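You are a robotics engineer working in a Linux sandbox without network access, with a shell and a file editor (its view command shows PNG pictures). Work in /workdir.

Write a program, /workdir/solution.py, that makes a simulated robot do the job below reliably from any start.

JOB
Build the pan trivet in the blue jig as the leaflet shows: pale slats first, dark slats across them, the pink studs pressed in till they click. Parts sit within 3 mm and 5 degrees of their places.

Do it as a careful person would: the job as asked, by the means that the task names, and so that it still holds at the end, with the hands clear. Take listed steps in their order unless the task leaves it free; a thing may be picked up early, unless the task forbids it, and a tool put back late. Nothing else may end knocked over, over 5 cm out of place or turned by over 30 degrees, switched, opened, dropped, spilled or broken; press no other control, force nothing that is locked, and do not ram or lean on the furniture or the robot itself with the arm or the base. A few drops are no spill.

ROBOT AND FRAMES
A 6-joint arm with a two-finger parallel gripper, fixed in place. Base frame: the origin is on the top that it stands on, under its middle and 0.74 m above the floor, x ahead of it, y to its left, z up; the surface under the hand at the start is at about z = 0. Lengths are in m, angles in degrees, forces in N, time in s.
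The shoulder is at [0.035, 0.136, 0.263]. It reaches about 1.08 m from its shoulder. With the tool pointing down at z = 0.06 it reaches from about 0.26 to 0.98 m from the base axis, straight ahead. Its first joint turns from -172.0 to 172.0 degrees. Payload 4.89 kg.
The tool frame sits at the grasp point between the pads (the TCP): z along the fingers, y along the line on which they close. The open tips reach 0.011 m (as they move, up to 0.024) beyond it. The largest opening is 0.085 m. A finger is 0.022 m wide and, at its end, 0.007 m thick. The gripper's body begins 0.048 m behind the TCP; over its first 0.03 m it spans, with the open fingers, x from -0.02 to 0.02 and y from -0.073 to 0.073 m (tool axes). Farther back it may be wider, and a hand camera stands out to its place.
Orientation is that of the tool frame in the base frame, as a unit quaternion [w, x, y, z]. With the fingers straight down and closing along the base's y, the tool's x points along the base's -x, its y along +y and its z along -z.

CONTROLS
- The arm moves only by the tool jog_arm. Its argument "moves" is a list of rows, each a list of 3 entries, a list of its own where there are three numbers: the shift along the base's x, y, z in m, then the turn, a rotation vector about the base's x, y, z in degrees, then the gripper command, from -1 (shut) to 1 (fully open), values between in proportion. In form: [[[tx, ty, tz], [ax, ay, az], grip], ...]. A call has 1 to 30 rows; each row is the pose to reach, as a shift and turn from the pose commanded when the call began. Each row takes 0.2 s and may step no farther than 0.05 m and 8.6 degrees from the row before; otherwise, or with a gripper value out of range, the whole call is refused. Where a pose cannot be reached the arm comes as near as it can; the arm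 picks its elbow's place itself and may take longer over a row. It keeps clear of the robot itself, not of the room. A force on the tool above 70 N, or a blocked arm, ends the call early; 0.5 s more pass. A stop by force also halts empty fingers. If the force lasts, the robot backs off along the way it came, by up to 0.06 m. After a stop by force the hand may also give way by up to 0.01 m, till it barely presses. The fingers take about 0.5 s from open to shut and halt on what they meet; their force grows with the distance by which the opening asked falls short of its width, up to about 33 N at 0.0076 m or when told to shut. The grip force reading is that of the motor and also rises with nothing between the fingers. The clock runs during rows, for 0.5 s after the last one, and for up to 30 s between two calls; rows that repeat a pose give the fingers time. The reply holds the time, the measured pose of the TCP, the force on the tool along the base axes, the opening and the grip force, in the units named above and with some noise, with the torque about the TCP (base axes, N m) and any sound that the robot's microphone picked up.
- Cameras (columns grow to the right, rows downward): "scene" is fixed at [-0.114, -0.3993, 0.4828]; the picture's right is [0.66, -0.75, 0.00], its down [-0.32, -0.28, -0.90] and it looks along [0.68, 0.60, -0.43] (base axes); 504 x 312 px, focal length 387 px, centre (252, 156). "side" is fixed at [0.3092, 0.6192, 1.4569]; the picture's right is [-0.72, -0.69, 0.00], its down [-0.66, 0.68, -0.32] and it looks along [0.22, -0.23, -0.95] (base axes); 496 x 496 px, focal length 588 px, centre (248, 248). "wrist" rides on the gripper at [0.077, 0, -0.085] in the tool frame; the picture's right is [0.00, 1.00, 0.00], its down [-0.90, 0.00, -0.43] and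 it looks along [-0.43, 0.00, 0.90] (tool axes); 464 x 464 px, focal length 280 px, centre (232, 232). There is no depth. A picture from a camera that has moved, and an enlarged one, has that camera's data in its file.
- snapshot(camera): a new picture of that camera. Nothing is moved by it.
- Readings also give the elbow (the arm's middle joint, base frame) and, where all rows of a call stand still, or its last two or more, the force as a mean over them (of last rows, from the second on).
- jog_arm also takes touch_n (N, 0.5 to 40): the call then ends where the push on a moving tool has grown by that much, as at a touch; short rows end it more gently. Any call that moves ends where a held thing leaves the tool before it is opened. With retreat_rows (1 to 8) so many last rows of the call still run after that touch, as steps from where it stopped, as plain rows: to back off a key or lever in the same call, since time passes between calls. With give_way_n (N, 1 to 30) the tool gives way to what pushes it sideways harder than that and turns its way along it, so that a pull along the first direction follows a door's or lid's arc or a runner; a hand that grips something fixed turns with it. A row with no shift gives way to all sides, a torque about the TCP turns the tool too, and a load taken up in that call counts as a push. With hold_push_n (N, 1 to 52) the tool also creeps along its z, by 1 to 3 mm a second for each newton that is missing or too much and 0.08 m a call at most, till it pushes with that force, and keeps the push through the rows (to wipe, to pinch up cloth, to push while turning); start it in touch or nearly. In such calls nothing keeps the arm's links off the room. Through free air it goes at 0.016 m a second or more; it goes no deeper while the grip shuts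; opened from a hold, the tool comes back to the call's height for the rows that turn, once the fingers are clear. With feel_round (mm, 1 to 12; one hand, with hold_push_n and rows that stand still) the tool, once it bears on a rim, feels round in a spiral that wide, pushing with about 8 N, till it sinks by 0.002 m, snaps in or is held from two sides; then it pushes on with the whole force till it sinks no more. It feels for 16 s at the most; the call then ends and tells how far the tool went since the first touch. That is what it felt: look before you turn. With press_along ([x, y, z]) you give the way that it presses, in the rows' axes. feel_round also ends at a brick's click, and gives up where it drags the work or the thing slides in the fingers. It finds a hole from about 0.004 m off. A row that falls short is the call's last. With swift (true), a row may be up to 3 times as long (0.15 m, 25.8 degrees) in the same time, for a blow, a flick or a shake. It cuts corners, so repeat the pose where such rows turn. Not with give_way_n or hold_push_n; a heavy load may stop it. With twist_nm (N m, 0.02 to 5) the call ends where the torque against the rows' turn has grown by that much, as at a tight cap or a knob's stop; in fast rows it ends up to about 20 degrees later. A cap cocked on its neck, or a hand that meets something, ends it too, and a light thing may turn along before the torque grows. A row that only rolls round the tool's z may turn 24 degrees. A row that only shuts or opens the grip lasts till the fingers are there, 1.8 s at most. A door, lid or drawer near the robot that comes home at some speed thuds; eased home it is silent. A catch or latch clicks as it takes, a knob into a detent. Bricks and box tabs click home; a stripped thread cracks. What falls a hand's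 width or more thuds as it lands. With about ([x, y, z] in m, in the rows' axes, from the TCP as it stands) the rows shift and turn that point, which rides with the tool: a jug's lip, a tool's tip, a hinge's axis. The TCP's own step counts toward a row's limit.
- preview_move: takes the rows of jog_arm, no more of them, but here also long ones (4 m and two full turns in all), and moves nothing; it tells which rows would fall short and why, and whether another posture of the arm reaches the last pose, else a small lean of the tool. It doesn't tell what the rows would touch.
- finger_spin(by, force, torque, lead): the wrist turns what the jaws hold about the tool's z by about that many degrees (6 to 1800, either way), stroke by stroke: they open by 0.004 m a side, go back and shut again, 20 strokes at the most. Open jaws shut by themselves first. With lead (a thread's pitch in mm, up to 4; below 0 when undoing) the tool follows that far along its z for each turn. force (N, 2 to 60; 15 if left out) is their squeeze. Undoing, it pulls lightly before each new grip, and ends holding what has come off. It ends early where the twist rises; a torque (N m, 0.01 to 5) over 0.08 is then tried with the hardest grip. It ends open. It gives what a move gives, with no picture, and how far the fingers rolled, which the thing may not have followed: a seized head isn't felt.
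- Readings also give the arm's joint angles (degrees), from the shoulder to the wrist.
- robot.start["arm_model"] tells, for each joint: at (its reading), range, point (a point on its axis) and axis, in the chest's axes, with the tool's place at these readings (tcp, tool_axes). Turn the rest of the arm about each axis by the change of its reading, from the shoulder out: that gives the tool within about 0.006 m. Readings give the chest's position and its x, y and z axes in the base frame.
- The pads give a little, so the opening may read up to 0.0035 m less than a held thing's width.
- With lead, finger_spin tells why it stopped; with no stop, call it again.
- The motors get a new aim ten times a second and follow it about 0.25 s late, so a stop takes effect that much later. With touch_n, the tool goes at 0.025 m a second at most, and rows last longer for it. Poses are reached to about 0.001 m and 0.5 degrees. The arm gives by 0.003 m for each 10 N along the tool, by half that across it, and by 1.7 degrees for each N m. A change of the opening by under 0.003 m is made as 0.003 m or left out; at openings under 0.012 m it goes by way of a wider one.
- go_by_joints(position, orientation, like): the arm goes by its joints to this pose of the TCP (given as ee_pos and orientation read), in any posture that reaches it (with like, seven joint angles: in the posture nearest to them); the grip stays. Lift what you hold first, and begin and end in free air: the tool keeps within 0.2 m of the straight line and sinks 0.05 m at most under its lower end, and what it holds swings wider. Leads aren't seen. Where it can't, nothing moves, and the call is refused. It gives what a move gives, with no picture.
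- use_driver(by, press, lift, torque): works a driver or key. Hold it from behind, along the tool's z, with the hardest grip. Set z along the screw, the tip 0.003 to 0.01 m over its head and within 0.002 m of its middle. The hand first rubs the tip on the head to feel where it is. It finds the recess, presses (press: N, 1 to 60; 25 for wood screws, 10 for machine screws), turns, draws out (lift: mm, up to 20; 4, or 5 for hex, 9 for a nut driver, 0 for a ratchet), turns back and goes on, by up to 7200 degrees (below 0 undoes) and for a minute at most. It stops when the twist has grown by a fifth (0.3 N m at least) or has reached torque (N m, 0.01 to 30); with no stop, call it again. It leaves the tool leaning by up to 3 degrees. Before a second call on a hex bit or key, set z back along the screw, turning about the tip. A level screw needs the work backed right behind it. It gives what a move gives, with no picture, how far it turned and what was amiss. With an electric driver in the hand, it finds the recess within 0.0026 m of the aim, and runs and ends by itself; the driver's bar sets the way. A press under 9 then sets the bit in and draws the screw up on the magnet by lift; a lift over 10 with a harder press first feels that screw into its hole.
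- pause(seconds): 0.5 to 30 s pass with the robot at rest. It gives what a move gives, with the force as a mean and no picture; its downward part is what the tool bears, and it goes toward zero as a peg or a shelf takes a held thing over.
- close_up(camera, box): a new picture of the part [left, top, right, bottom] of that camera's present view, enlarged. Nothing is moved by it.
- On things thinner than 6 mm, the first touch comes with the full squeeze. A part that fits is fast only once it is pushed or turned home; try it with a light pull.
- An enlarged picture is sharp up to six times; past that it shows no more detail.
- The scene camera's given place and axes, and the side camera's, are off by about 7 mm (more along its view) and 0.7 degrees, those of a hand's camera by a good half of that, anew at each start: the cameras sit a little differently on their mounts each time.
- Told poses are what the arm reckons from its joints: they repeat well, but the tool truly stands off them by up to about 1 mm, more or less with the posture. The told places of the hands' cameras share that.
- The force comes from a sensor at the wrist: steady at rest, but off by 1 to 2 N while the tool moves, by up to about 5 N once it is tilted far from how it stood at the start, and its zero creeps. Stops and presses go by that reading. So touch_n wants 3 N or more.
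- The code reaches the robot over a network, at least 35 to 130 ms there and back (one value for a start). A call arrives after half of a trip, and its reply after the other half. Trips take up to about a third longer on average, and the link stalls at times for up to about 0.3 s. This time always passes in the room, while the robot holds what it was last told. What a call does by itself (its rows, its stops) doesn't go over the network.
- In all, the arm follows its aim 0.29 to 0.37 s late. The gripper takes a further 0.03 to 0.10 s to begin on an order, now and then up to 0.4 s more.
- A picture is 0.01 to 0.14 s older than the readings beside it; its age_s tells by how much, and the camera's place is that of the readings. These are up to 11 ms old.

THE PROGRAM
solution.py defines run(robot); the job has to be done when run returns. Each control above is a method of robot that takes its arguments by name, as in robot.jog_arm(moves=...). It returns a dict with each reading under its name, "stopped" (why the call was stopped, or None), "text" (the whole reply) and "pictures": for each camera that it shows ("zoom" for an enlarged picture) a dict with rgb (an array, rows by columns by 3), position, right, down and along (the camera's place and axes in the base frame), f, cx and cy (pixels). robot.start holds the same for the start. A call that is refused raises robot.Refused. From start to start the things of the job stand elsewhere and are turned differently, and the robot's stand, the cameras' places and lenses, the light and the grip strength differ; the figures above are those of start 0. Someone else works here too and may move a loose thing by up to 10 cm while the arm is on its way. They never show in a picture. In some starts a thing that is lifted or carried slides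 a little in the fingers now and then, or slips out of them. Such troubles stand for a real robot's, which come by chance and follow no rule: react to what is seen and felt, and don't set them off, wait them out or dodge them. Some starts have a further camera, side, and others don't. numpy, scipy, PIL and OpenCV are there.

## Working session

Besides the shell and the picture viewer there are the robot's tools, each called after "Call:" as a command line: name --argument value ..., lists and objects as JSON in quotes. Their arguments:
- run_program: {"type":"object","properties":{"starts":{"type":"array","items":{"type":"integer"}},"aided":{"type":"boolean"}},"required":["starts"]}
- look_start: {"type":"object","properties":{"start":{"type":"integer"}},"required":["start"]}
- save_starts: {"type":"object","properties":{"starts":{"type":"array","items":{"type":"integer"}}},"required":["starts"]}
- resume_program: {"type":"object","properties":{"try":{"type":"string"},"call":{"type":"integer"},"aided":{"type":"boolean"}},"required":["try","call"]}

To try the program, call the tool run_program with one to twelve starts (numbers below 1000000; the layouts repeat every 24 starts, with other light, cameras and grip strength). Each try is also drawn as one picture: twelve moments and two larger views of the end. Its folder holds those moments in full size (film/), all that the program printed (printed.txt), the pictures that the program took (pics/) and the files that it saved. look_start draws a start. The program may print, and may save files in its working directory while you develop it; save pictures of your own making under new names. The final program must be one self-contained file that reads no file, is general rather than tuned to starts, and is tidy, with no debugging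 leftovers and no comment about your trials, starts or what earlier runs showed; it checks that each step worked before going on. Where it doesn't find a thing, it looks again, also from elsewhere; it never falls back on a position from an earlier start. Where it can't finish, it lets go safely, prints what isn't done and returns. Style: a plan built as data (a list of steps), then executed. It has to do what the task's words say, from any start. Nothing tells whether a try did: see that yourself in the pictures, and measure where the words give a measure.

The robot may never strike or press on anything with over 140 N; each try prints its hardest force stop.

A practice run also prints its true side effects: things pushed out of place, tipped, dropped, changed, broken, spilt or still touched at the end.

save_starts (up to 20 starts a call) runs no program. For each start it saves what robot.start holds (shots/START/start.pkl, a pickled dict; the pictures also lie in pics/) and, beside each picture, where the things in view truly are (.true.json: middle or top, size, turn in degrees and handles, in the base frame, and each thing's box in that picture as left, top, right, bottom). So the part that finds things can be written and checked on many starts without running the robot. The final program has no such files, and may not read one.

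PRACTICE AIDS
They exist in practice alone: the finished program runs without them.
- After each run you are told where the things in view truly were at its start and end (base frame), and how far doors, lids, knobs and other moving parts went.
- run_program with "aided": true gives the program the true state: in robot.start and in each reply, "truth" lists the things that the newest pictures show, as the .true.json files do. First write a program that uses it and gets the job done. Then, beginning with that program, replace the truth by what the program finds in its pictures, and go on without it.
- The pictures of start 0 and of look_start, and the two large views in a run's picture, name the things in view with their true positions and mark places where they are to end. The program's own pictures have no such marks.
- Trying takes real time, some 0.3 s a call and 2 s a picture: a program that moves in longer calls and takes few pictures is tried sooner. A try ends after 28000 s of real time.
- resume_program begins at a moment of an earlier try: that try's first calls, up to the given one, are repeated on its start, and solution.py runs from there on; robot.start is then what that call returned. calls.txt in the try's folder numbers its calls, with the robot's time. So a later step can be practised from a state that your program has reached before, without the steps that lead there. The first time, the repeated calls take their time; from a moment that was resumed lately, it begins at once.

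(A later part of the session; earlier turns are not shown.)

```bash
cd /workdir; cat dev/src/d_vision.py
```

```text
# ---------------------------------------------------------------- seeing

CAMERA = shift(77, 0, -85) @ turn("y", -25.5) @ turn("z", 90)
BLUENESS = np.array([[-1.0], [0.0], [1.0]])


@dataclass
class Eye:
    """What is known of the wrist camera: its place on the tool, and the table's tint in it."""
    mount: np.ndarray = field(default_factory=CAMERA.copy)
    tint: np.ndarray = field(default_factory=lambda: np.zeros(2))


class View:
    """A picture of the wrist camera with the tool pose that it was taken from."""

    def __init__(self, eye, picture, position, opening):
        self.eye, self.opening = eye, opening
        u, _, v = np.linalg.svd(np.array([picture["right"], picture["down"], picture["along"]]).T)
        self.tool = frame(u @ v @ CAMERA[:3, :3].T, position)
        self.focal = picture["f"]
        self.centre = np.array([picture["cx"], picture["cy"]]) - 0.5
        self.image = cv2.GaussianBlur(picture["rgb"].astype(np.float32), (0, 0), 0.6)
        self.size = np.array(self.image.shape[1::-1])
        smooth = cv2.GaussianBlur(self.image, (0, 0), 0.7)
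        shade = np.array([13, 38], np.float32) / (np.maximum(smooth[..., 1:2], 45) + 30)
        self.chroma = -np.diff(np.log(smooth + 6), axis=2) - shade
        self.screen(STAND)

    def screen(self, boxes):
        """Marks as clear the pixels that neither the robot nor these boxes cover."""
        links = solve_arm(self.tool[None])[2]
        upper_arm = Boxes(links.frames[0, :1], links.halves[:1])
        self.clear = 1 - self.covered(hand_boxes(self.opening).at(self.tool) + upper_arm + boxes)

    @property
    def camera(self):
        return self.tool @ self.eye.mount

    def project(self, points, camera=None):
        camera = self.camera if camera is None else camera
        local = (points - camera[:3, 3]) @ camera[:3, :3]
        return local[..., :2] / np.maximum(local[..., 2:], MM) * self.focal + self.centre

    def on_plane(self, pixels, height):
        rays = np.insert((pixels - self.centre) / self.focal, 2, 1, axis=-1) @ self.camera[:3, :3].T
        return self.camera[:3, 3] + rays * (height - self.camera[2, 3]) / rays[..., 2:]

    def covered(self, boxes):
        """The mask of the pixels that these boxes cover."""
        mask = np.zeros(self.size[::-1], np.float32)
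        t = np.linspace(0, 1, 12)[:, None, None, None]
        for corners in boxes.corners():
            points = (corners[:, None] * t + corners * (1 - t)).reshape(-1, 3)
            points = points[(points - self.camera[:3, 3]) @ self.camera[:3, 2] > 0.02]
            if len(points):
                cv2.fillConvexPoly(mask, cv2.convexHull(np.round(self.project(points)).astype(np.int32)), 1)
        return mask

    def mask(self, colour):
        """Where the picture shows this colour. The tints are taken against the table's in like shade."""
        red, yellow = np.moveaxis(self.chroma - self.eye.tint, 2, 0)
        r, g, b = np.moveaxis(self.image, 2, 0)
        pink = (red > 0.4) & (red - yellow > 0.95) & (r > 30)
        wood = ((red > 0.08) & (yellow > -0.25) & (r > 22)) | ((r > 250) & (yellow > 0.07))
        pale = yellow > 0.5 * red
        return {"pink": pink, "wood": wood, "pale": wood & pale, "dark": wood & ~pale,
                "blue": (red < -0.18) & (red + yellow < -0.5) & (b > 30),
                "paper": (np.abs(red + 0.02) < 0.09) & (yellow < -0.06) & (g > 60),
                }[colour].astype(np.float32)


def sample(image, pixels):
    """The image's values at these places; 0 outside it."""
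    pixels = np.clip(pixels, -9, 9999).astype(np.float32)
    flat = pixels.reshape(-1, pixels.shape[-2], 2)
    return cv2.remap(image, flat, None, cv2.INTER_LINEAR).reshape(pixels.shape[:-1] + image.shape[2:])


def table_tint(views):
    """The commonest tint of the pixels that are bright but not burnt out."""
    return np.median(np.concatenate([v.chroma[(v.clear > 0) & (v.image[..., 1] > 100) & (v.image.max(2) < 248)]
                                     for v in views]), axis=0)


@dataclass
class Chart:
    """A map of a level plane, reaching so many millimetres to either side of the origin's frame."""
    origin: np.ndarray
    reach: tuple
    cell: float
    height: float

    def draw(self, views, colour):
        """For each cell, whether all the views that see it show the colour there; and whether any sees it."""
        x, y = np.meshgrid(*[np.arange(-r, r + 1, self.cell) for r in self.reach])
        points = place(self.origin, np.stack([x, y, 0 * x + self.height], -1) * MM)
        votes = []
        for view in views:
            pixels = view.project(points)
            votes.append(np.where(sample(view.clear, pixels) > 0.99, sample(view.mask(colour), pixels), 2))
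        least = np.min(votes, axis=0).astype(np.float32)
        return least * (least < 2), least < 2

    def pose(self, column, row, degrees=0.0):
        return self.origin @ shift(column * self.cell - self.reach[0], row * self.cell - self.reach[1]) @ turn("z", degrees)

    def rectangles(self, values, sizes, least):
        """Rectangles of these sizes that stand out in the map, as (size, pose, score), best first."""
        found = []
        for size in sizes:
            half_x, half_y = size[0] / 2, size[1] / 2
            span = int((np.hypot(half_x, half_y) + 16) / self.cell)
            x, y = np.mgrid[-span:span + 1, -span:span + 1][::-1] * self.cell
            angles, scores = np.arange(0, 180, 2.5), []
            for a in np.radians(angles):
                u, v = np.abs(x * np.cos(a) + y * np.sin(a)) - half_x, np.abs(y * np.cos(a) - x * np.sin(a)) - half_y
                inside, ends, sides = (u < 0) & (v < 0), (u > 3) & (u < 12) & (v < 0), (u < 0) & (v > 3) & (v < 10)
                kernel = inside / inside.sum() - 0.5 * ends / ends.sum() - 0.5 * sides / sides.sum()
                scores.append(cv2.filter2D(values, -1, kernel.astype(np.float32), borderType=cv2.BORDER_CONSTANT))
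            best, which = np.max(scores, axis=0), np.argmax(scores, axis=0)
            for row, column in np.argwhere((best > least) & (best == cv2.dilate(best, np.ones((5, 5))))):
                found.append((size, self.pose(column, row, angles[which[row, column]]), best[row, column]))
        chosen = []
        for size, pose, score in sorted(found, key=lambda item: -item[2]):
            if all(block(size).at(pose[None]).gap(block(s).at(p)) > -6 * MM for s, p, _ in chosen):
                chosen.append((size, pose, score))
        return chosen


def find_edges(view, points, directions, outward, reach, inside, channels=np.eye(3)):
    """Looks across each predicted edge point for the border of the mask `inside`.

    Returns the pixels found, the edges' normals in the picture, which points could be looked at,
    and which of them showed an edge."""
    pixels = view.project(points)
    along = unit(view.project(points + directions * MM) - pixels)
    normals = along[:, ::-1] * [1, -1]
    normals *= np.sign(dot(normals, view.project(points + outward * MM) - pixels))[:, None]
    steps = np.arange(-reach - 2.5, reach + 2.6, 0.5)
    strip = pixels[:, None] + normals[:, None] * steps[:, None]
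    profile = sum(sample(view.image, strip + k * along[:, None]) for k in (-1, 0, 1)) @ channels / 3
    slope = length(profile[:, 6:-4] - profile[:, 4:-6])
    belongs, clear = sample(inside, strip), sample(view.clear, strip) > 0.99
    border = (belongs[:, :-10] - belongs[:, 10:]) * clear[:, :-10] * clear[:, 10:]
    peak = (slope[:, 1:-1] >= slope[:, :-2]) & (slope[:, 1:-1] >= slope[:, 2:])
    merit = peak * (border[:, 1:-1] > 0.4) * slope[:, 1:-1] / (1 + (steps[6:-6] / reach) ** 2)
    best, rows = merit.argmax(1) + 1, np.arange(len(points))
    a, b, c = (slope[rows, best + k] for k in (-1, 0, 1))
    offsets = steps[best + 5] + 0.25 * (a - c) / np.minimum(a - 2 * b + c, -1e-6)
    middle = len(steps) // 2
    return pixels + normals * offsets[:, None], normals, clear[:, middle - 5:middle + 6].all(1), merit.max(1) > 3


def plate_rim(jig, camera, size=PLATE):
    """Points on the plate's far upper edges as the camera sees them: (points, directions, outward)."""
    eye = place(inv(jig), camera[:3, 3])
    rows = []
    for axis, side in itertools.product((0, 1), (-1, 1)):
        outward, along = side * np.eye(3)[axis], np.eye(3)[1 - axis]
        if eye @ outward < size[axis] / 2 * MM:
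            rows += [((outward + t * along) * (np.array(size) / 2 - PLATE_ROUNDING) + (size[2] - PLATE_ROUNDING) * UP,
                      along, outward) for t in np.linspace(-0.95, 0.95, 50)]
    axes, along, outward = np.array(rows).swapaxes(0, 1)
    normals = unit(np.cross(axes * MM - eye, along))
    normals *= np.sign(dot(normals, outward))[:, None]
    return place(jig, axes * MM + normals * PLATE_ROUNDING * MM), along @ jig[:3, :3].T, normals @ jig[:3, :3].T


def calibrate(eye, views, jig):
    """Fits the jig's pose and the camera's mount to the plate's edges; returns the pose and the misfit (px)."""
    spread = np.array([6, 6, 6, 0.7, 0.7, 0.7, 50, 50, 0.3, 0.01, 0.01, 20])
    guess, x = jig, np.zeros(12)
    for reach in (24, 14, 7, 3, 2):
        matches = []
        for view in views:
            points, directions, outward = plate_rim(jig, view.camera)
            pixels, normals, _, found = find_edges(view, points, directions, outward, reach, view.mask("blue"), BLUENESS)
            matches.append((view, place(inv(jig), points[found]), pixels[found], normals[found]))

        def misfit(x):
            mount, pose = CAMERA @ nudge(x[:6]), guess @ nudge(x[6:])
            return np.concatenate([dot(view.project(place(pose, points), view.tool @ mount) - pixels, normals)
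                                   for view, points, pixels, normals in matches])

        x = solve(misfit, x, spread, reach / 6, 3.0)
        eye.mount, jig = CAMERA @ nudge(x[:6]), guess @ nudge(x[6:])
    errors = np.abs(misfit(x))
    return jig, np.median(errors) if len(errors) > 50 * len(views) else np.inf


def solve(misfit, start, spread, tolerance, noise=1.0):
    """Robust least squares in pixels; each unknown is expected within `spread` of zero."""
    def residuals(x):
        errors = misfit(x)
        return np.r_[np.sign(errors) * tolerance * np.sqrt(np.log1p((errors / tolerance) ** 2)), noise * x / spread]
    return least_squares(residuals, start, x_scale=np.minimum(spread, 1.0), xtol=1e-4, ftol=1e-4, max_nfev=40).x


def find_leaflet(views, jig):
    """The frame at the middle of the sheet's lower edge, from where the paper ends; None if it isn't seen."""
    half = SHEET_WIDTH / 2
    lean = turn("x", -SHEET_LEAN)

    def strips(margin):
        x, z = np.linspace(8 - half, half - 8, 20), np.linspace(15, 90, 5)
        low = np.c_[x, 0 * x, 0 * x + 8] if margin < 0 else np.c_[x, 0 * x - 8, 0 * x]
        sides = np.array([(s * (half + margin), 0, h) for s in (-1, 1) for h in z])
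        return np.concatenate([place(lean, low * MM) if margin < 0 else low * MM, place(lean, sides * MM)])

    points = np.concatenate([strips(-8), strips(12)])
    weights = np.repeat([1.0, -1.0], len(points) // 2) * 2 / len(points)
    masks = [view.mask("paper") * view.clear for view in views]
    foot, score = jig @ shift(0, 220), 0
    for x, y, spin in (grid(np.arange(-300, 301, 12), np.arange(-100, 101, 8), np.arange(-12, 13, 3)),
                       grid(np.arange(-12, 13, 3), np.arange(-8, 9, 2), np.arange(-2, 3))):
        feet = foot @ shift(x, y) @ turn("z", spin)
        world = np.einsum("nij,kj->nki", feet[:, :3, :3], points) + feet[:, None, :3, 3]
        pixels = [view.project(world) for view in views]
        seen = sum(sample(view.clear, p) for view, p in zip(views, pixels))
        scores = sum(sample(mask, p) for mask, p in zip(masks, pixels)) / np.maximum(seen, 1) @ weights
        score = scores.max()
        good = scores > score - 0.02
        foot = foot @ shift(x[good].mean(), y[good].mean()) @ turn("z", spin[good].mean())
    return foot if score > 0.5 else None


def find_slats(views, chart):
    slats = []
    for size, pose, _ in chart.rectangles(chart.draw(views, "wood")[0], [(n, SLAT_WIDTH, 9) for n in (LONG, SHORT)], 0.6):
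        pose = pose @ shift(z=SLAT_HEIGHT / 2)
        spine = (pose @ shift(np.linspace(-0.45, 0.45, 40) * size[0]))[None, :, :3, 3]
        votes = {colour: sum(sample(view.mask(colour) * view.clear, view.project(spine)).sum() for view in views)
                 for colour in ("pale", "dark")}
        slats.append(Part(max(votes, key=votes.get), size[0], pose))
    return slats


def blobs(view, colour, least):
    """The outlines of the patches of this colour."""
    contours = cv2.findContours(view.mask(colour).astype(np.uint8), cv2.RETR_EXTERNAL, cv2.CHAIN_APPROX_NONE)[0]
    return [contour[:, 0].astype(float) for contour in contours if cv2.contourArea(contour) >= least]


def find_studs(views, chart, seated):
    """Rough places of the studs that are not seated: pink patches, gathered over the views."""
    groups = []
    for view in views:
        for outline in blobs(view, "pink", 12):
            point = view.on_plane(outline.mean(0), 0.01)
            inside = (np.abs(place(inv(chart.origin), point)[:2]) < np.array(chart.reach) * MM).all()
            known = any(length(view.on_plane(outline.mean(0), pose[2, 3] + 0.005) - pose[:3, 3]) < 0.01 for pose in seated)
            if inside and not known and sample(view.clear, outline[None]).min() > 0.99:
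                near = [group for group in groups if length(group[0] - point) < 0.016]
                near[0].append(point) if near else groups.append([point])
    return [Part("pink", 0, frame(np.eye(3), np.median(group, axis=0) - 0.003 * UP)) for group in groups]


def hidden(points, eye, boxes):
    """Which of the points lie behind one of the boxes as seen from the eye."""
    start = np.einsum("nji,nj->ni", boxes.frames[:, :3, :3], eye - boxes.frames[:, :3, 3])
    rays = np.einsum("nji,kj->kni", boxes.frames[:, :3, :3], points - eye) + 1e-9
    t = np.stack([(-boxes.halves - start) / rays, (boxes.halves - start) / rays])
    enter, leave = t.min(0).max(-1), t.max(0).min(-1)
    return ((enter < leave) & (enter < 0.99) & (leave > 0)).any(1)


def slat_rim(slat, eye):
    """The slat's outline as seen from a point in its own frame: (points, directions, outward)."""
    points, directions, one, other = slat_edges(slat)
    beyond = 2 * (points + 0.4 * MM * (one + other)) - eye
    rim = (dot(eye - points, one) * dot(eye - points, other) < 0) & ~hidden(beyond, eye, slat_solid(slat))
    return points[rim], directions[rim], (one + other)[rim]


def stud_rim(eye):
    """The stud's outline as seen from a point in its own frame: (points, directions, outward)."""
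    axes = np.linalg.svd(eye[None])[2]

    def flat(points):
        local = (points - eye) @ axes.T
        return (local[:, 1:] / local[:, :1] * length(eye) / MM).astype(np.float32)

    hulls = [body[cv2.convexHull(flat(body), returnPoints=False)[:, 0]] for body in stud_outlines()]
    rows = []
    for hull, other in (hulls, hulls[::-1]):
        runs = np.roll(hull, -1, 0) - hull
        ends = np.cumsum(length(np.diff(flat(np.vstack([hull, hull[:1]])), axis=0)))
        at = np.interp(np.arange(0, ends[-1], 0.7), np.r_[0, ends], np.arange(len(hull) + 1))
        i = at.astype(int) % len(hull)
        points = hull[i] + runs[i] * (at % 1)[:, None]
        shown = [cv2.pointPolygonTest(flat(other), p.tolist(), True) < -0.6 for p in flat(points)]
        rows.append(np.stack([points, unit(runs[i]), unit(points - hull.mean(0))])[:, shown])
    return np.concatenate(rows, axis=1)


def track(views, part, spread, reaches, others=None):
    """Fits a part's pose to its outline. `spread` is the doubt in the pose along and about the part's
    own axes (mm, degrees). Returns the pose and the share of the outline that agrees with it."""
    x, spread = np.zeros(6), np.array(spread, float)
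    masks = [view.mask(part.colour) for view in views]
    for reach in reaches:
        pose, matches, looked = part.pose @ nudge(x), [], 0
        for view, mask in zip(views, masks):
            eye = place(inv(pose), view.camera[:3, 3])
            rim = np.array(stud_rim(eye) if part.is_stud else slat_rim(part, eye))
            if others is not None:
                rim = rim[:, ~hidden(place(pose, rim[0]), view.camera[:3, 3], others)]
            if rim.size:
                pixels, normals, open_, found = find_edges(view, place(pose, rim[0]), *rim[1:] @ pose[:3, :3].T, reach, mask)
                matches.append((view, rim[0, found], pixels[found], normals[found]))
                looked += open_.sum()
        if sum(len(match[1]) for match in matches) < 12:
            return part.pose, 0.0

        def misfit(x):
            return np.concatenate([dot(view.project(place(part.pose @ nudge(x), points)) - pixels, normals)
                                   for view, points, pixels, normals in matches])

        x = solve(misfit, x, spread, reach / 3)
    return part.pose @ nudge(x), (np.abs(misfit(x)) < 1.3).sum() / max(looked, 30)


def stud_frame(origin, axis, across=UP):
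    """A stud's frame with this axis, its x as near to `across` as can be."""
    y = unit(np.cross(axis, across + [1e-4, 0, 0]))
    return frame(np.stack([np.cross(y, axis), y, axis], -1), origin)


def fit_stud(view, near, axes):
    """The pose of the stud that shows nearest to this point, and how well it fits.

    Each of the trial axes is compared with the patch by its widths; the best few are refined."""
    outlines = blobs(view, "pink", (4 * MM * view.focal / length(near - view.camera[:3, 3])) ** 2)
    if not outlines:
        return None, 0.0
    outline = min(outlines, key=lambda o: length(o.mean(0) - view.project(near)))
    camera = view.camera[:3, 3]
    ray = view.on_plane(outline.mean(0), camera[2] - 1) - camera
    ray = unit(ray) * length(near - camera)
    trials = stud_frame(camera + ray, axes)
    a = np.linspace(0, 2 * np.pi, 48, endpoint=False)
    ways = np.stack([np.cos(a), np.sin(a)])
    middle = view.project(camera + ray)
    seen, ranked = ((outline - middle) @ ways).max(0), []
    for pose in trials:
        widths = ((view.project(place(pose, stud_outlines().reshape(-1, 3))) - middle) @ ways).max(0)
        terms = np.c_[widths, ways.T]
        scale, du, dv = fitted = np.linalg.lstsq(terms, seen, rcond=None)[0]
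        across = view.camera[:3, :2] @ [du, dv] * (ray @ view.camera[:3, 2]) / view.focal
        ranked.append((np.abs(terms @ fitted - seen).mean(), frame(pose[:3, :3], camera + (ray + across) / scale)))
    ranked.sort(key=lambda item: item[0])
    fits = [track([view], Part("pink", 0, pose), (9, 9, 9, 12, 12, 0.01), (8, 4, 3)) for _, pose in ranked[:2]]
    return max(fits, key=lambda fit: fit[1])


def resting(pose):
    """A stud's pose set level or upright on what it seems to rest on, and the doubt that is left in it."""
    axis, origin = pose[:3, 2].copy(), pose[:3, 3].copy()
    if abs(axis[2]) < 0.25:
        axis, height, spread = unit(axis * [1, 1, 0]), HEAD_RADIUS, (0.2, 5, 5, 10, 0.5, 0.01)
    elif abs(axis[2]) > 0.94:
        axis, height, spread = np.sign(axis[2]) * UP, HEAD_HEIGHT * (axis[2] < 0), (5, 5, 0.2, 1, 1, 0.01)
    else:
        return stud_frame(origin, axis), (3, 3, 3, 8, 8, 0.01)
    supports = np.array([0, PLATE[2], SLAT_HEIGHT, TRIVET_TOP]) + height
    origin[2] = supports[np.abs(supports - origin[2] / MM).argmin()] * MM
    return stud_frame(origin, axis), spread


def fit_rack(views, pose):
    """Refines a rack's pose on its far upper edges."""
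    for reach in (4, 2):
        matches = []
        for view in views:
            points, directions, outward = plate_rim(pose, view.camera, RACK)
            pixels, normals, _, found = find_edges(view, points, directions, outward, reach, view.mask("blue"), BLUENESS)
            matches.append((view, place(inv(pose), points[found]), pixels[found], normals[found]))

        def misfit(x):
            return np.concatenate([dot(view.project(place(pose @ nudge(x), points)) - pixels, normals)
                                   for view, points, pixels, normals in matches])

        pose = pose @ nudge(solve(misfit, np.zeros(6), np.array([5, 5, 0.01, 0.01, 0.01, 5]), reach / 3))
    return pose
```

```bash
cd /workdir; cat dev/src/e_grasp.py dev/src/g_plan.py; sed -n 1,250p dev/src/f_job.py
```

```text
# ---------------------------------------------------------------- choosing grasps

PAD_HALF = 11
FINGERS_BACK = DOWN @ shift(z=-fingertip(0))


@dataclass
class Pick:
    """How to take a part and where to: the tool's pose on it, and that pose in the part's frame once held."""
    tool: np.ndarray
    back: np.ndarray
    opening: float
    grasp: np.ndarray
    goal: np.ndarray


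def slat_grasps(slat):
    """Tool poses in a slat's frame, with a cost for each. The camera is to see the slat's near end."""
    depths = (14, 7) if slat.colour == "pale" else (8, 6)
    spots = [s for s in (-60, -20, 20, 60) if abs(s) < slat.size / 2]
    along, pitch, depth = grid(spots, np.arange(-40, 41, 10), depths)
    height = SLAT_HEIGHT / 2 - depth + PAD_HALF * np.abs(np.sin(np.radians(pitch)))
    grasps = shift(along, 0, height) @ turn("y", pitch) @ FINGERS_BACK
    end = (inv(grasps @ CAMERA) @ shift(-slat.size / 2, 0, SLAT_HEIGHT / 2))[:, :3, 3]
    unseen = (end[:, 1] / end[:, 2] < -0.76) | (end[:, 1] / end[:, 2] > 0)
    return grasps, np.abs(along) / 25 + np.abs(pitch) / 8 + 3 * (depth < depths[0]) + 8 * unseen


def stud_grasps():
    """Tool poses in a stud's frame that hold it across its head and leave its pin free to enter a hole.

    A lying stud is taken with the tool leaning one way, and set in with it leaning the other way."""
    lean, flip = grid((30, 37, 45, 52, 60), (0, 180))
    a = np.radians(lean)
    leaning = shift(PAD_HALF * np.cos(a) + 1.2 - HEAD_RADIUS, 0, PAD_HALF * np.sin(a) - 3.5) @ turn("y", lean)
    grasps = np.concatenate([leaning @ turn("z", flip), shift(z=[2.0])]) @ FINGERS_BACK
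    return grasps, np.r_[1 + np.abs(lean - 45) / 15, 0]


def carrying_grasps(stud):
    """Tool poses in a stud's frame that hold it anyhow, to move it to a place with more room."""
    spin, lean, slide, depth = grid(np.arange(0, 360, 22.5), (-45, -30, -15, 0, 15, 30, 45), (-6, 0, 6), (2, 5))
    middle = place(stud.pose, np.array([0, 0, 3 * MM]))
    level = frame(turn("z", heading(stud.pose[:, [1, 2, 0, 3]]))[:3, :3], middle)
    tools = level @ turn("z", spin) @ turn("y", lean) @ shift(slide, 0, -depth) @ FINGERS_BACK
    awry = np.abs(np.sin(np.radians(2 * spin))) * 4 + np.abs(np.sin(np.radians(spin)))
    return inv(stud.pose) @ tools, awry + np.abs(lean) / 15 + np.abs(slide) / 6 + (depth < 5)


def stances(part):
    """Poses from which a part may be taken alike, with a cost for each.

    A slat that is gripped with the tool rolled sideways rights itself between the pads."""
    if part.is_stud:
        spin = np.arange(0, 360, 15.0) if abs(part.pose[2, 2]) > 0.9 else np.zeros(1)
        return part.pose @ turn("z", spin), 0 * spin
    spin, roll = grid((0, 180), (0, -8, 8, -15, 15, -22, 22))
    return part.pose @ turn("z", spin) @ shift(z=6) @ turn("x", roll) @ shift(z=-6), np.abs(roll) / 4


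def crowding(gaps):
    """The cost of passing so near to things."""
    return np.where(gaps < 0.6 * MM, np.inf, 1.5 * np.maximum(4 - gaps / MM, 0))


def effort(a, b):
    """The cost of the joints' way between poses."""
    return np.abs(solve_arm(a.reshape(-1, 4, 4))[0].reshape(a.shape[:-2] + (6,))
                  - solve_arm(b.reshape(-1, 4, 4))[0].reshape(b.shape[:-2] + (6,))).max(-1) / 150


# ---------------------------------------------------------------- the plan

SLATS = ([Seat("pale", LONG, 0, y) for y in (0, 40, -40)] + [Seat("pale", SHORT, 0, y) for y in (80, -80)]
         + [Seat("dark", LONG, x, 0) for x in (0, 40, -40)] + [Seat("dark", SHORT, x, 0) for x in (80, -80)])
STUDS = [Seat("pink", 0, x, y) for y in (60, -60) for x in (0, 40, -40)]


@dataclass(frozen=True)
class Step:
    name: str
    action: Callable
    arguments: tuple = ()


PLAN = [Step("find the jig", Job.find_jig),
        Step("map the table", Job.map_room),
        Step("find the parts", Job.survey, (SLATS + STUDS,)),
        *[Step(f"lay the {seat}", Job.lay_slat, (seat,)) for seat in SLATS],
        Step("check the slats", Job.inspect),
        *[Step(f"press in the {seat}", Job.fit_stud, (seat,)) for seat in STUDS],
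        Step("check the trivet", Job.inspect)]
TRIES = 5


def run(robot):
    job = Job(robot)
    for number, step in enumerate(PLAN):
        for _ in range(TRIES):
            try:
                step.action(job, *step.arguments)
                break
            except Trouble as trouble:
                print(f"{step.name}: {trouble}")
                job.recover()
                if number > 2:
                    job.survey(SLATS + STUDS)
        else:
            print("not done: " + "; ".join(step.name for step in PLAN[number:]))
            return
    print("the trivet is built")


# ---------------------------------------------------------------- the job

TABLE = Boxes.of((-2000, 2000, -2000, 2000, -100, 0))
WALLS = Boxes.of((-1000, 1000, 420, 600, 0, 1500), (-1000, -820, -500, 500, 0, 1500), (820, 1000, -500, 500, 0, 1500))
LOW_AIR = Boxes.of((-2000, 2000, -2000, 2000, -100, SLAT_HEIGHT))
WORK_AREA = (680, 360)
SURVEY = [(x, -20, 450) for x in (-420, -210, 0, 210, 420)]
WIDER_SURVEY = [(x, y, 330) for x, y in ((-560, 60), (-330, -200), (0, -240), (330, -200), (560, -60), (420, 170),
                                          (0, 60), (-380, 170))]
CALIBRATION = ((0, -30, 130, 90, 0), (70, -60, 70, 45, 0), (0, 0, 130, 0, 0), (-40, -30, 100, 0, -25),
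               (0, -30, 80, 270, 0), (0, 0, 130, 180, 0), (-70, -60, 70, 135, 0), (0, -40, 110, 90, 25))
ON_TABLE, IN_HAND, ANYHOW = (9, 9, 0.3, 0.5, 0.3, 6), (9, 0.5, 5, 0.7, 5, 0.5), (9, 9, 9, 6, 6, 6)


@dataclass(frozen=True)
class Seat:
    """A part's place in the trivet, in the jig's frame."""
    colour: str
    size: int
    x: int
    y: int

    def pose(self, jig):
        if self.colour == "pink":
            return jig @ shift(self.x, self.y, TRIVET_TOP)
        return jig @ shift(self.x, self.y, TRIVET_TOP - SLAT_HEIGHT / 2) @ turn("z", 90.0 * (self.colour == "dark"))

    def __str__(self):
        name = "stud" if self.colour == "pink" else f"{'long' if self.size == LONG else 'short'} {self.colour} slat"
        return f"{name} at ({self.x}, {self.y})"


class Job:
    """What is known of the table, and the things that the robot can do there."""

    def __init__(self, robot):
        self.robot, self.arm, self.eye = robot, Arm(robot), Eye()
        self.jig = None
        self.room, self.tall = TABLE, STAND
        self.loose, self.built = [], {}
        self.held = self.grasp = None
        self.views = []
        self.failed = []

    # ---- moving

    def obstacles(self, without=None):
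        parts = [part for part in self.loose + list(self.built.values()) if part is not without]
        return sum((part.boxes() for part in parts), self.room)

    def travel(self, goal):
        """Takes the hand, with what it holds, to a pose by a free way."""
        arm = self.arm
        tool = hand_boxes(arm.width if self.held else max(arm.width, arm.opening))
        if self.held:
            tool = tool + self.held.body().at(inv(self.grasp))
        way = route(arm.pose, goal, tool, self.obstacles() + LOW_AIR, len(self.failed))
        if way is None:
            self.failed.append(goal)
            raise Trouble("there is no free way for the arm")
        legs = [line(a, b, 0.03 if self.held else 0.04) for a, b in zip([arm.pose, *way], way)]
        stopped = arm.follow(np.concatenate(legs))
        self.check_hold()
        if not stopped and distance(arm.pose, goal) > 2 * MM:
            stopped = arm.straight(goal)
        if stopped or distance(arm.pose, goal) > 4 * MM or angle(arm.pose, goal) > 2.5:
            self.failed.append(goal)
            raise Trouble(stopped or "the arm fell short")

    def check_hold(self):
        if self.held and self.arm.width < 5:
            self.held.pose = self.arm.pose @ inv(self.grasp)
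            self.held = None
            raise Trouble("the part slipped out of the fingers")

    def shunned(self, poses):
        """A cost for tool poses like those that went wrong before."""
        return sum(4.0 * ((distance(poses, bad) < 0.07) & (angle(poses, bad) < 12)) for bad in self.failed)

    # ---- looking

    def picture(self, point=None, width=None):
        """A new view from where the hand is; with a point, an enlargement so many millimetres wide round it."""
        if point is None:
            shot = self.robot.snapshot(camera="wrist")["pictures"]["wrist"]
        else:
            lens = self.robot.start["pictures"]["wrist"]
            x, y, z = place(inv(self.arm.pose @ self.eye.mount), point)
            half = int(np.clip(width * MM / 2 * lens["f"] / z, 40, 200))
            middle = np.array([x, y]) / z * lens["f"] + [lens["cx"], lens["cy"]]
            u, v = np.clip(middle, half, np.array(lens["rgb"].shape[1::-1]) - half).astype(int).tolist()
            shot = self.robot.close_up(camera="wrist", box=[u - half, v - half, u + half, v + half])["pictures"]["zoom"]
        view = View(self.eye, shot, self.arm.pose[:3, 3], self.arm.width)
        view.screen(self.tall)
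        return view

    def go_and_see(self, point, range_, facing=None):
        """Brings the camera as squarely over a point as it can, so many millimetres from it.

        With `facing`, the picture's upright lies along that heading or against it."""
        spins = np.arange(0, 360, 15.0) if facing is None else facing + np.array([-15, 0, 15, 165, 180, 195])
        spin, roll, pitch, nearer = grid(spins, (-25, -12, 0, 12, 25), np.arange(-50, 31, 10), (1, 0.8))
        axes = turn("z", spin) @ turn("x", roll) @ turn("y", pitch) @ DOWN
        rays = axes[:, :3, :3] @ unit(np.array([-0.18, 0.0, 1.0]))
        eyes = point - rays * (range_ * nearer * MM)[:, None]
        poses = moved(axes, eyes - axes[:, :3, :3] @ CAMERA[:3, 3])
        gaps = clearance(poses, hand_boxes(self.arm.opening), self.obstacles() + LOW_AIR)
        cost = 25 * (1 + rays[:, 2]) + 5 * (1 - nearer) + effort(self.arm.pose, poses) + self.shunned(poses)
        if facing is not None:
            cost += 2 * np.abs(np.sin(np.radians(spin - facing)))
        around = point + np.array([[1, 0, 0], [-1, 0, 0], [0, 1, 0], [0, -1, 0]]) * 0.012
        for i in sorted(np.nonzero(gaps > 0.018)[0], key=cost.__getitem__):
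            if not hidden(around, eyes[i], self.tall).any():
                self.travel(poses[i])
                return True
        return False

    def find_jig(self):
        """Looks round from above till the blue plate shows."""
        arm, chart = self.arm, Chart(np.eye(4), (1000, 1000), 5, PLATE[2])
        views = [View(self.eye, self.robot.start["pictures"]["wrist"], self.robot.start["ee_pos"], FULL_OPENING)]
        bearing = np.degrees(np.arctan2(views[0].tool[1, 3], views[0].tool[0, 3]))
        arm.rise(max(380 - arm.pose[2, 3] / MM, 0), 0.04)
        for swing in (0, 25, -25, 50, -50):
            arm.straight(turn("z", bearing + swing) @ shift(500, 0, 420) @ turn("y", 15.0) @ DOWN)
            views.append(self.picture())
            self.eye.tint = table_tint(views)
            for _, pose, _ in chart.rectangles(chart.draw(views, "blue")[0], [PLATE], 0.6)[:1]:
                self.jig = pose if pose[:2, 1] @ (pose[:2, 3] - SHOULDER[:2]) > 0 else pose @ turn("z", 180.0)
                self.room = TABLE + (WALLS + Boxes.of((-400, 400, 170, 420, 0, 280))).at(self.jig)
                return
        raise Trouble("the jig is not in sight")

    def overview(self, spots):
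        """Pictures from high over these spots (x, y, range) of the jig's frame."""
        self.arm.opening = FULL_OPENING
        ends = [length(place(self.jig, np.array(spot) * MM) - self.arm.pose[:3, 3]) for spot in (spots[0], spots[-1])]
        views = []
        for x, y, range_ in spots if ends[0] < ends[1] else spots[::-1]:
            if self.go_and_see(place(self.jig, np.array([x, y, 0]) * MM), range_, heading(self.jig)):
                views.append(self.picture())
        if not views:
            raise Trouble("the table cannot be seen from above")
        return views

    def map_room(self):
        """Finds what stands fixed on the table, and measures the camera's mount on the jig."""
        views = self.overview(SURVEY)
        self.eye.tint = table_tint(views)
        chart = Chart(self.jig, (300, 300), 3, PLATE[2])
        for _, pose, _ in chart.rectangles(chart.draw(views, "blue")[0], [PLATE], 0.6)[:1]:
            self.jig = pose if pose[:2, 1] @ self.jig[:2, 1] > 0 else pose @ turn("z", 180.0)
        foot = find_leaflet(views, self.jig)
        if foot is None:
            views += self.overview(WIDER_SURVEY)
            foot = find_leaflet(views, self.jig)
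        leaflet = Boxes.of((-350, 350, 200, 420, 0, 280)).at(self.jig) if foot is None else leaflet_boxes(foot)
        self.tall = STAND + leaflet.grown(3)
        self.room = TABLE + WALLS.at(self.jig) + leaflet.grown(8) + block(PLATE[:2] + (18,)).at(self.jig)
        close = [min(views, key=lambda view: length((view.camera - self.jig)[:2, 3]))]
        for x, y, z, spin, lean in CALIBRATION:
            poses = self.jig @ shift(x, y, z) @ turn("z", spin + np.array([0.0, 15, -15])) @ turn("y", lean) @ DOWN
            for pose in poses[clearance(poses, hand_boxes(FULL_OPENING), self.room + LOW_AIR) > 0.018][:1]:
                self.travel(pose)
                close.append(self.picture())
        jig, misfit = calibrate(self.eye, close, self.jig)
        if misfit > 0.6 or len(close) < 6:
            raise Trouble("the jig's edges do not fit the pictures")
        self.jig = jig
        for view in views:
            view.screen(self.tall)
        chart = Chart(jig, WORK_AREA, 3, RACK[2])
        blue = chart.rectangles(chart.draw(views, "blue")[0], [PLATE, RACK], 0.65)
        racks = [block(RACK).at(fit_rack(views, pose)) for size, pose, _ in blue if size == RACK]
        self.room = sum(racks, TABLE + WALLS.at(jig) + leaflet.grown(8) + jig_boxes().at(jig))
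        self.views = views

    def list_parts(self, views):
        """Lists the loose parts that these views show."""
        chart = Chart(self.jig, WORK_AREA, 2, SLAT_HEIGHT / 2)
        for view in views:
            view.screen(self.tall)
        seated = [part.pose for part in self.built.values() if part.is_stud]
        studs = [stud for stud in find_studs(views, chart, seated)]
        for view in views:
            view.screen(sum((part.boxes().grown(2) for part in self.built.values()), self.tall))
        slats = find_slats(views, chart)
        for slat in slats:
            slat.pose, slat.fit = track(views, slat, ON_TABLE, (4, 2, 2))
        self.loose = slats + studs

    def survey(self, seats):
        """Makes sure that a loose part is known for each seat that is still empty, looking further if not."""
        views, self.views = self.views or self.overview(SURVEY), []
        wanted = Counter((seat.colour, seat.size) for seat in seats if seat not in self.built)
        self.list_parts(views)
        if wanted - Counter((part.colour, part.size) for part in self.loose):
            self.list_parts(views + self.overview(WIDER_SURVEY))

    def examine_stud(self, stud):
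        """Finds how a stud lies, from close above."""
        if not self.go_and_see(stud.pose[:3, 3], 190):
            raise Trouble("the stud cannot be looked at")
        view = self.picture(stud.pose[:3, 3], 75)
        a = np.radians(np.arange(0, 360, 10))
        pose, share = fit_stud(view, stud.pose[:3, 3], np.r_[np.c_[np.cos(a), np.sin(a), 0 * a], [UP, -UP]])
        if share < 0.5:
            raise Trouble("the stud is not where it was")
        stud.pose, stud.spread = resting(pose)
        stud.pose, stud.fit = track([view], stud, stud.spread, (8, 4, 3))
        return view

    # ---- taking and putting

    def choose(self, part, grasps, costs, goals, goal_costs=0.0, above=0.0):
        """The best way to take a part and bring it to one of the goals, or None.

        The hand needs room at the goal from `above` millimetres over it."""
        starts, start_costs = stances(part) if len(grasps) < 200 else (part.pose[None], np.zeros(1))
        tools = (starts[:, None] @ grasps).reshape(-1, 4, 4)
        backs = -0.045 * tools[:, :3, 2] if part.is_stud else 0.055 * np.repeat(starts[:, :3, 2], len(grasps), axis=0)
        around, others = self.obstacles(), self.obstacles(without=part)
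        openings, taking = (30, 23), []
        for opening in openings:
            hand = hand_boxes(opening)
            gaps = np.minimum(clearance(tools, hand, others), clearance(tools, hand, part.boxes()) + 2 * MM)
            good = np.nonzero(gaps > 0)[0]
            for share in (0.3, 1.0):
                gaps[good] = np.minimum(gaps[good], clearance(moved(tools[good], share * backs[good]), hand, around) + MM)
            taking.append(crowding(gaps) + (openings[0] - opening) / 5)
        cost = np.min(taking, axis=0) + (start_costs[:, None] + costs).ravel()
        cost += effort(self.arm.pose, tools) + self.shunned(tools)
        best, least = None, np.inf
        for i in np.argsort(cost)[:60]:
            if cost[i] < least:
                grasp = grasps[i % len(grasps)]
                putting = self.cost_at(goals @ grasp, others, above) + goal_costs + effort(tools[i], goals @ grasp)
                if cost[i] + putting.min() < least:
                    least = cost[i] + putting.min()
                    best = Pick(tools[i], backs[i], openings[np.argmin([t[i] for t in taking])], grasp, goals[putting.argmin()])
        return best

    def cost_at(self, tools, obstacles, above):
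        """The cost of letting go with the tool at these poses."""
        hand = hand_boxes(25)
        gaps = np.minimum(*[clearance(moved(tools, h * MM * UP), hand, obstacles) for h in (above, 45)])
        return crowding(gaps) + self.shunned(tools)
```

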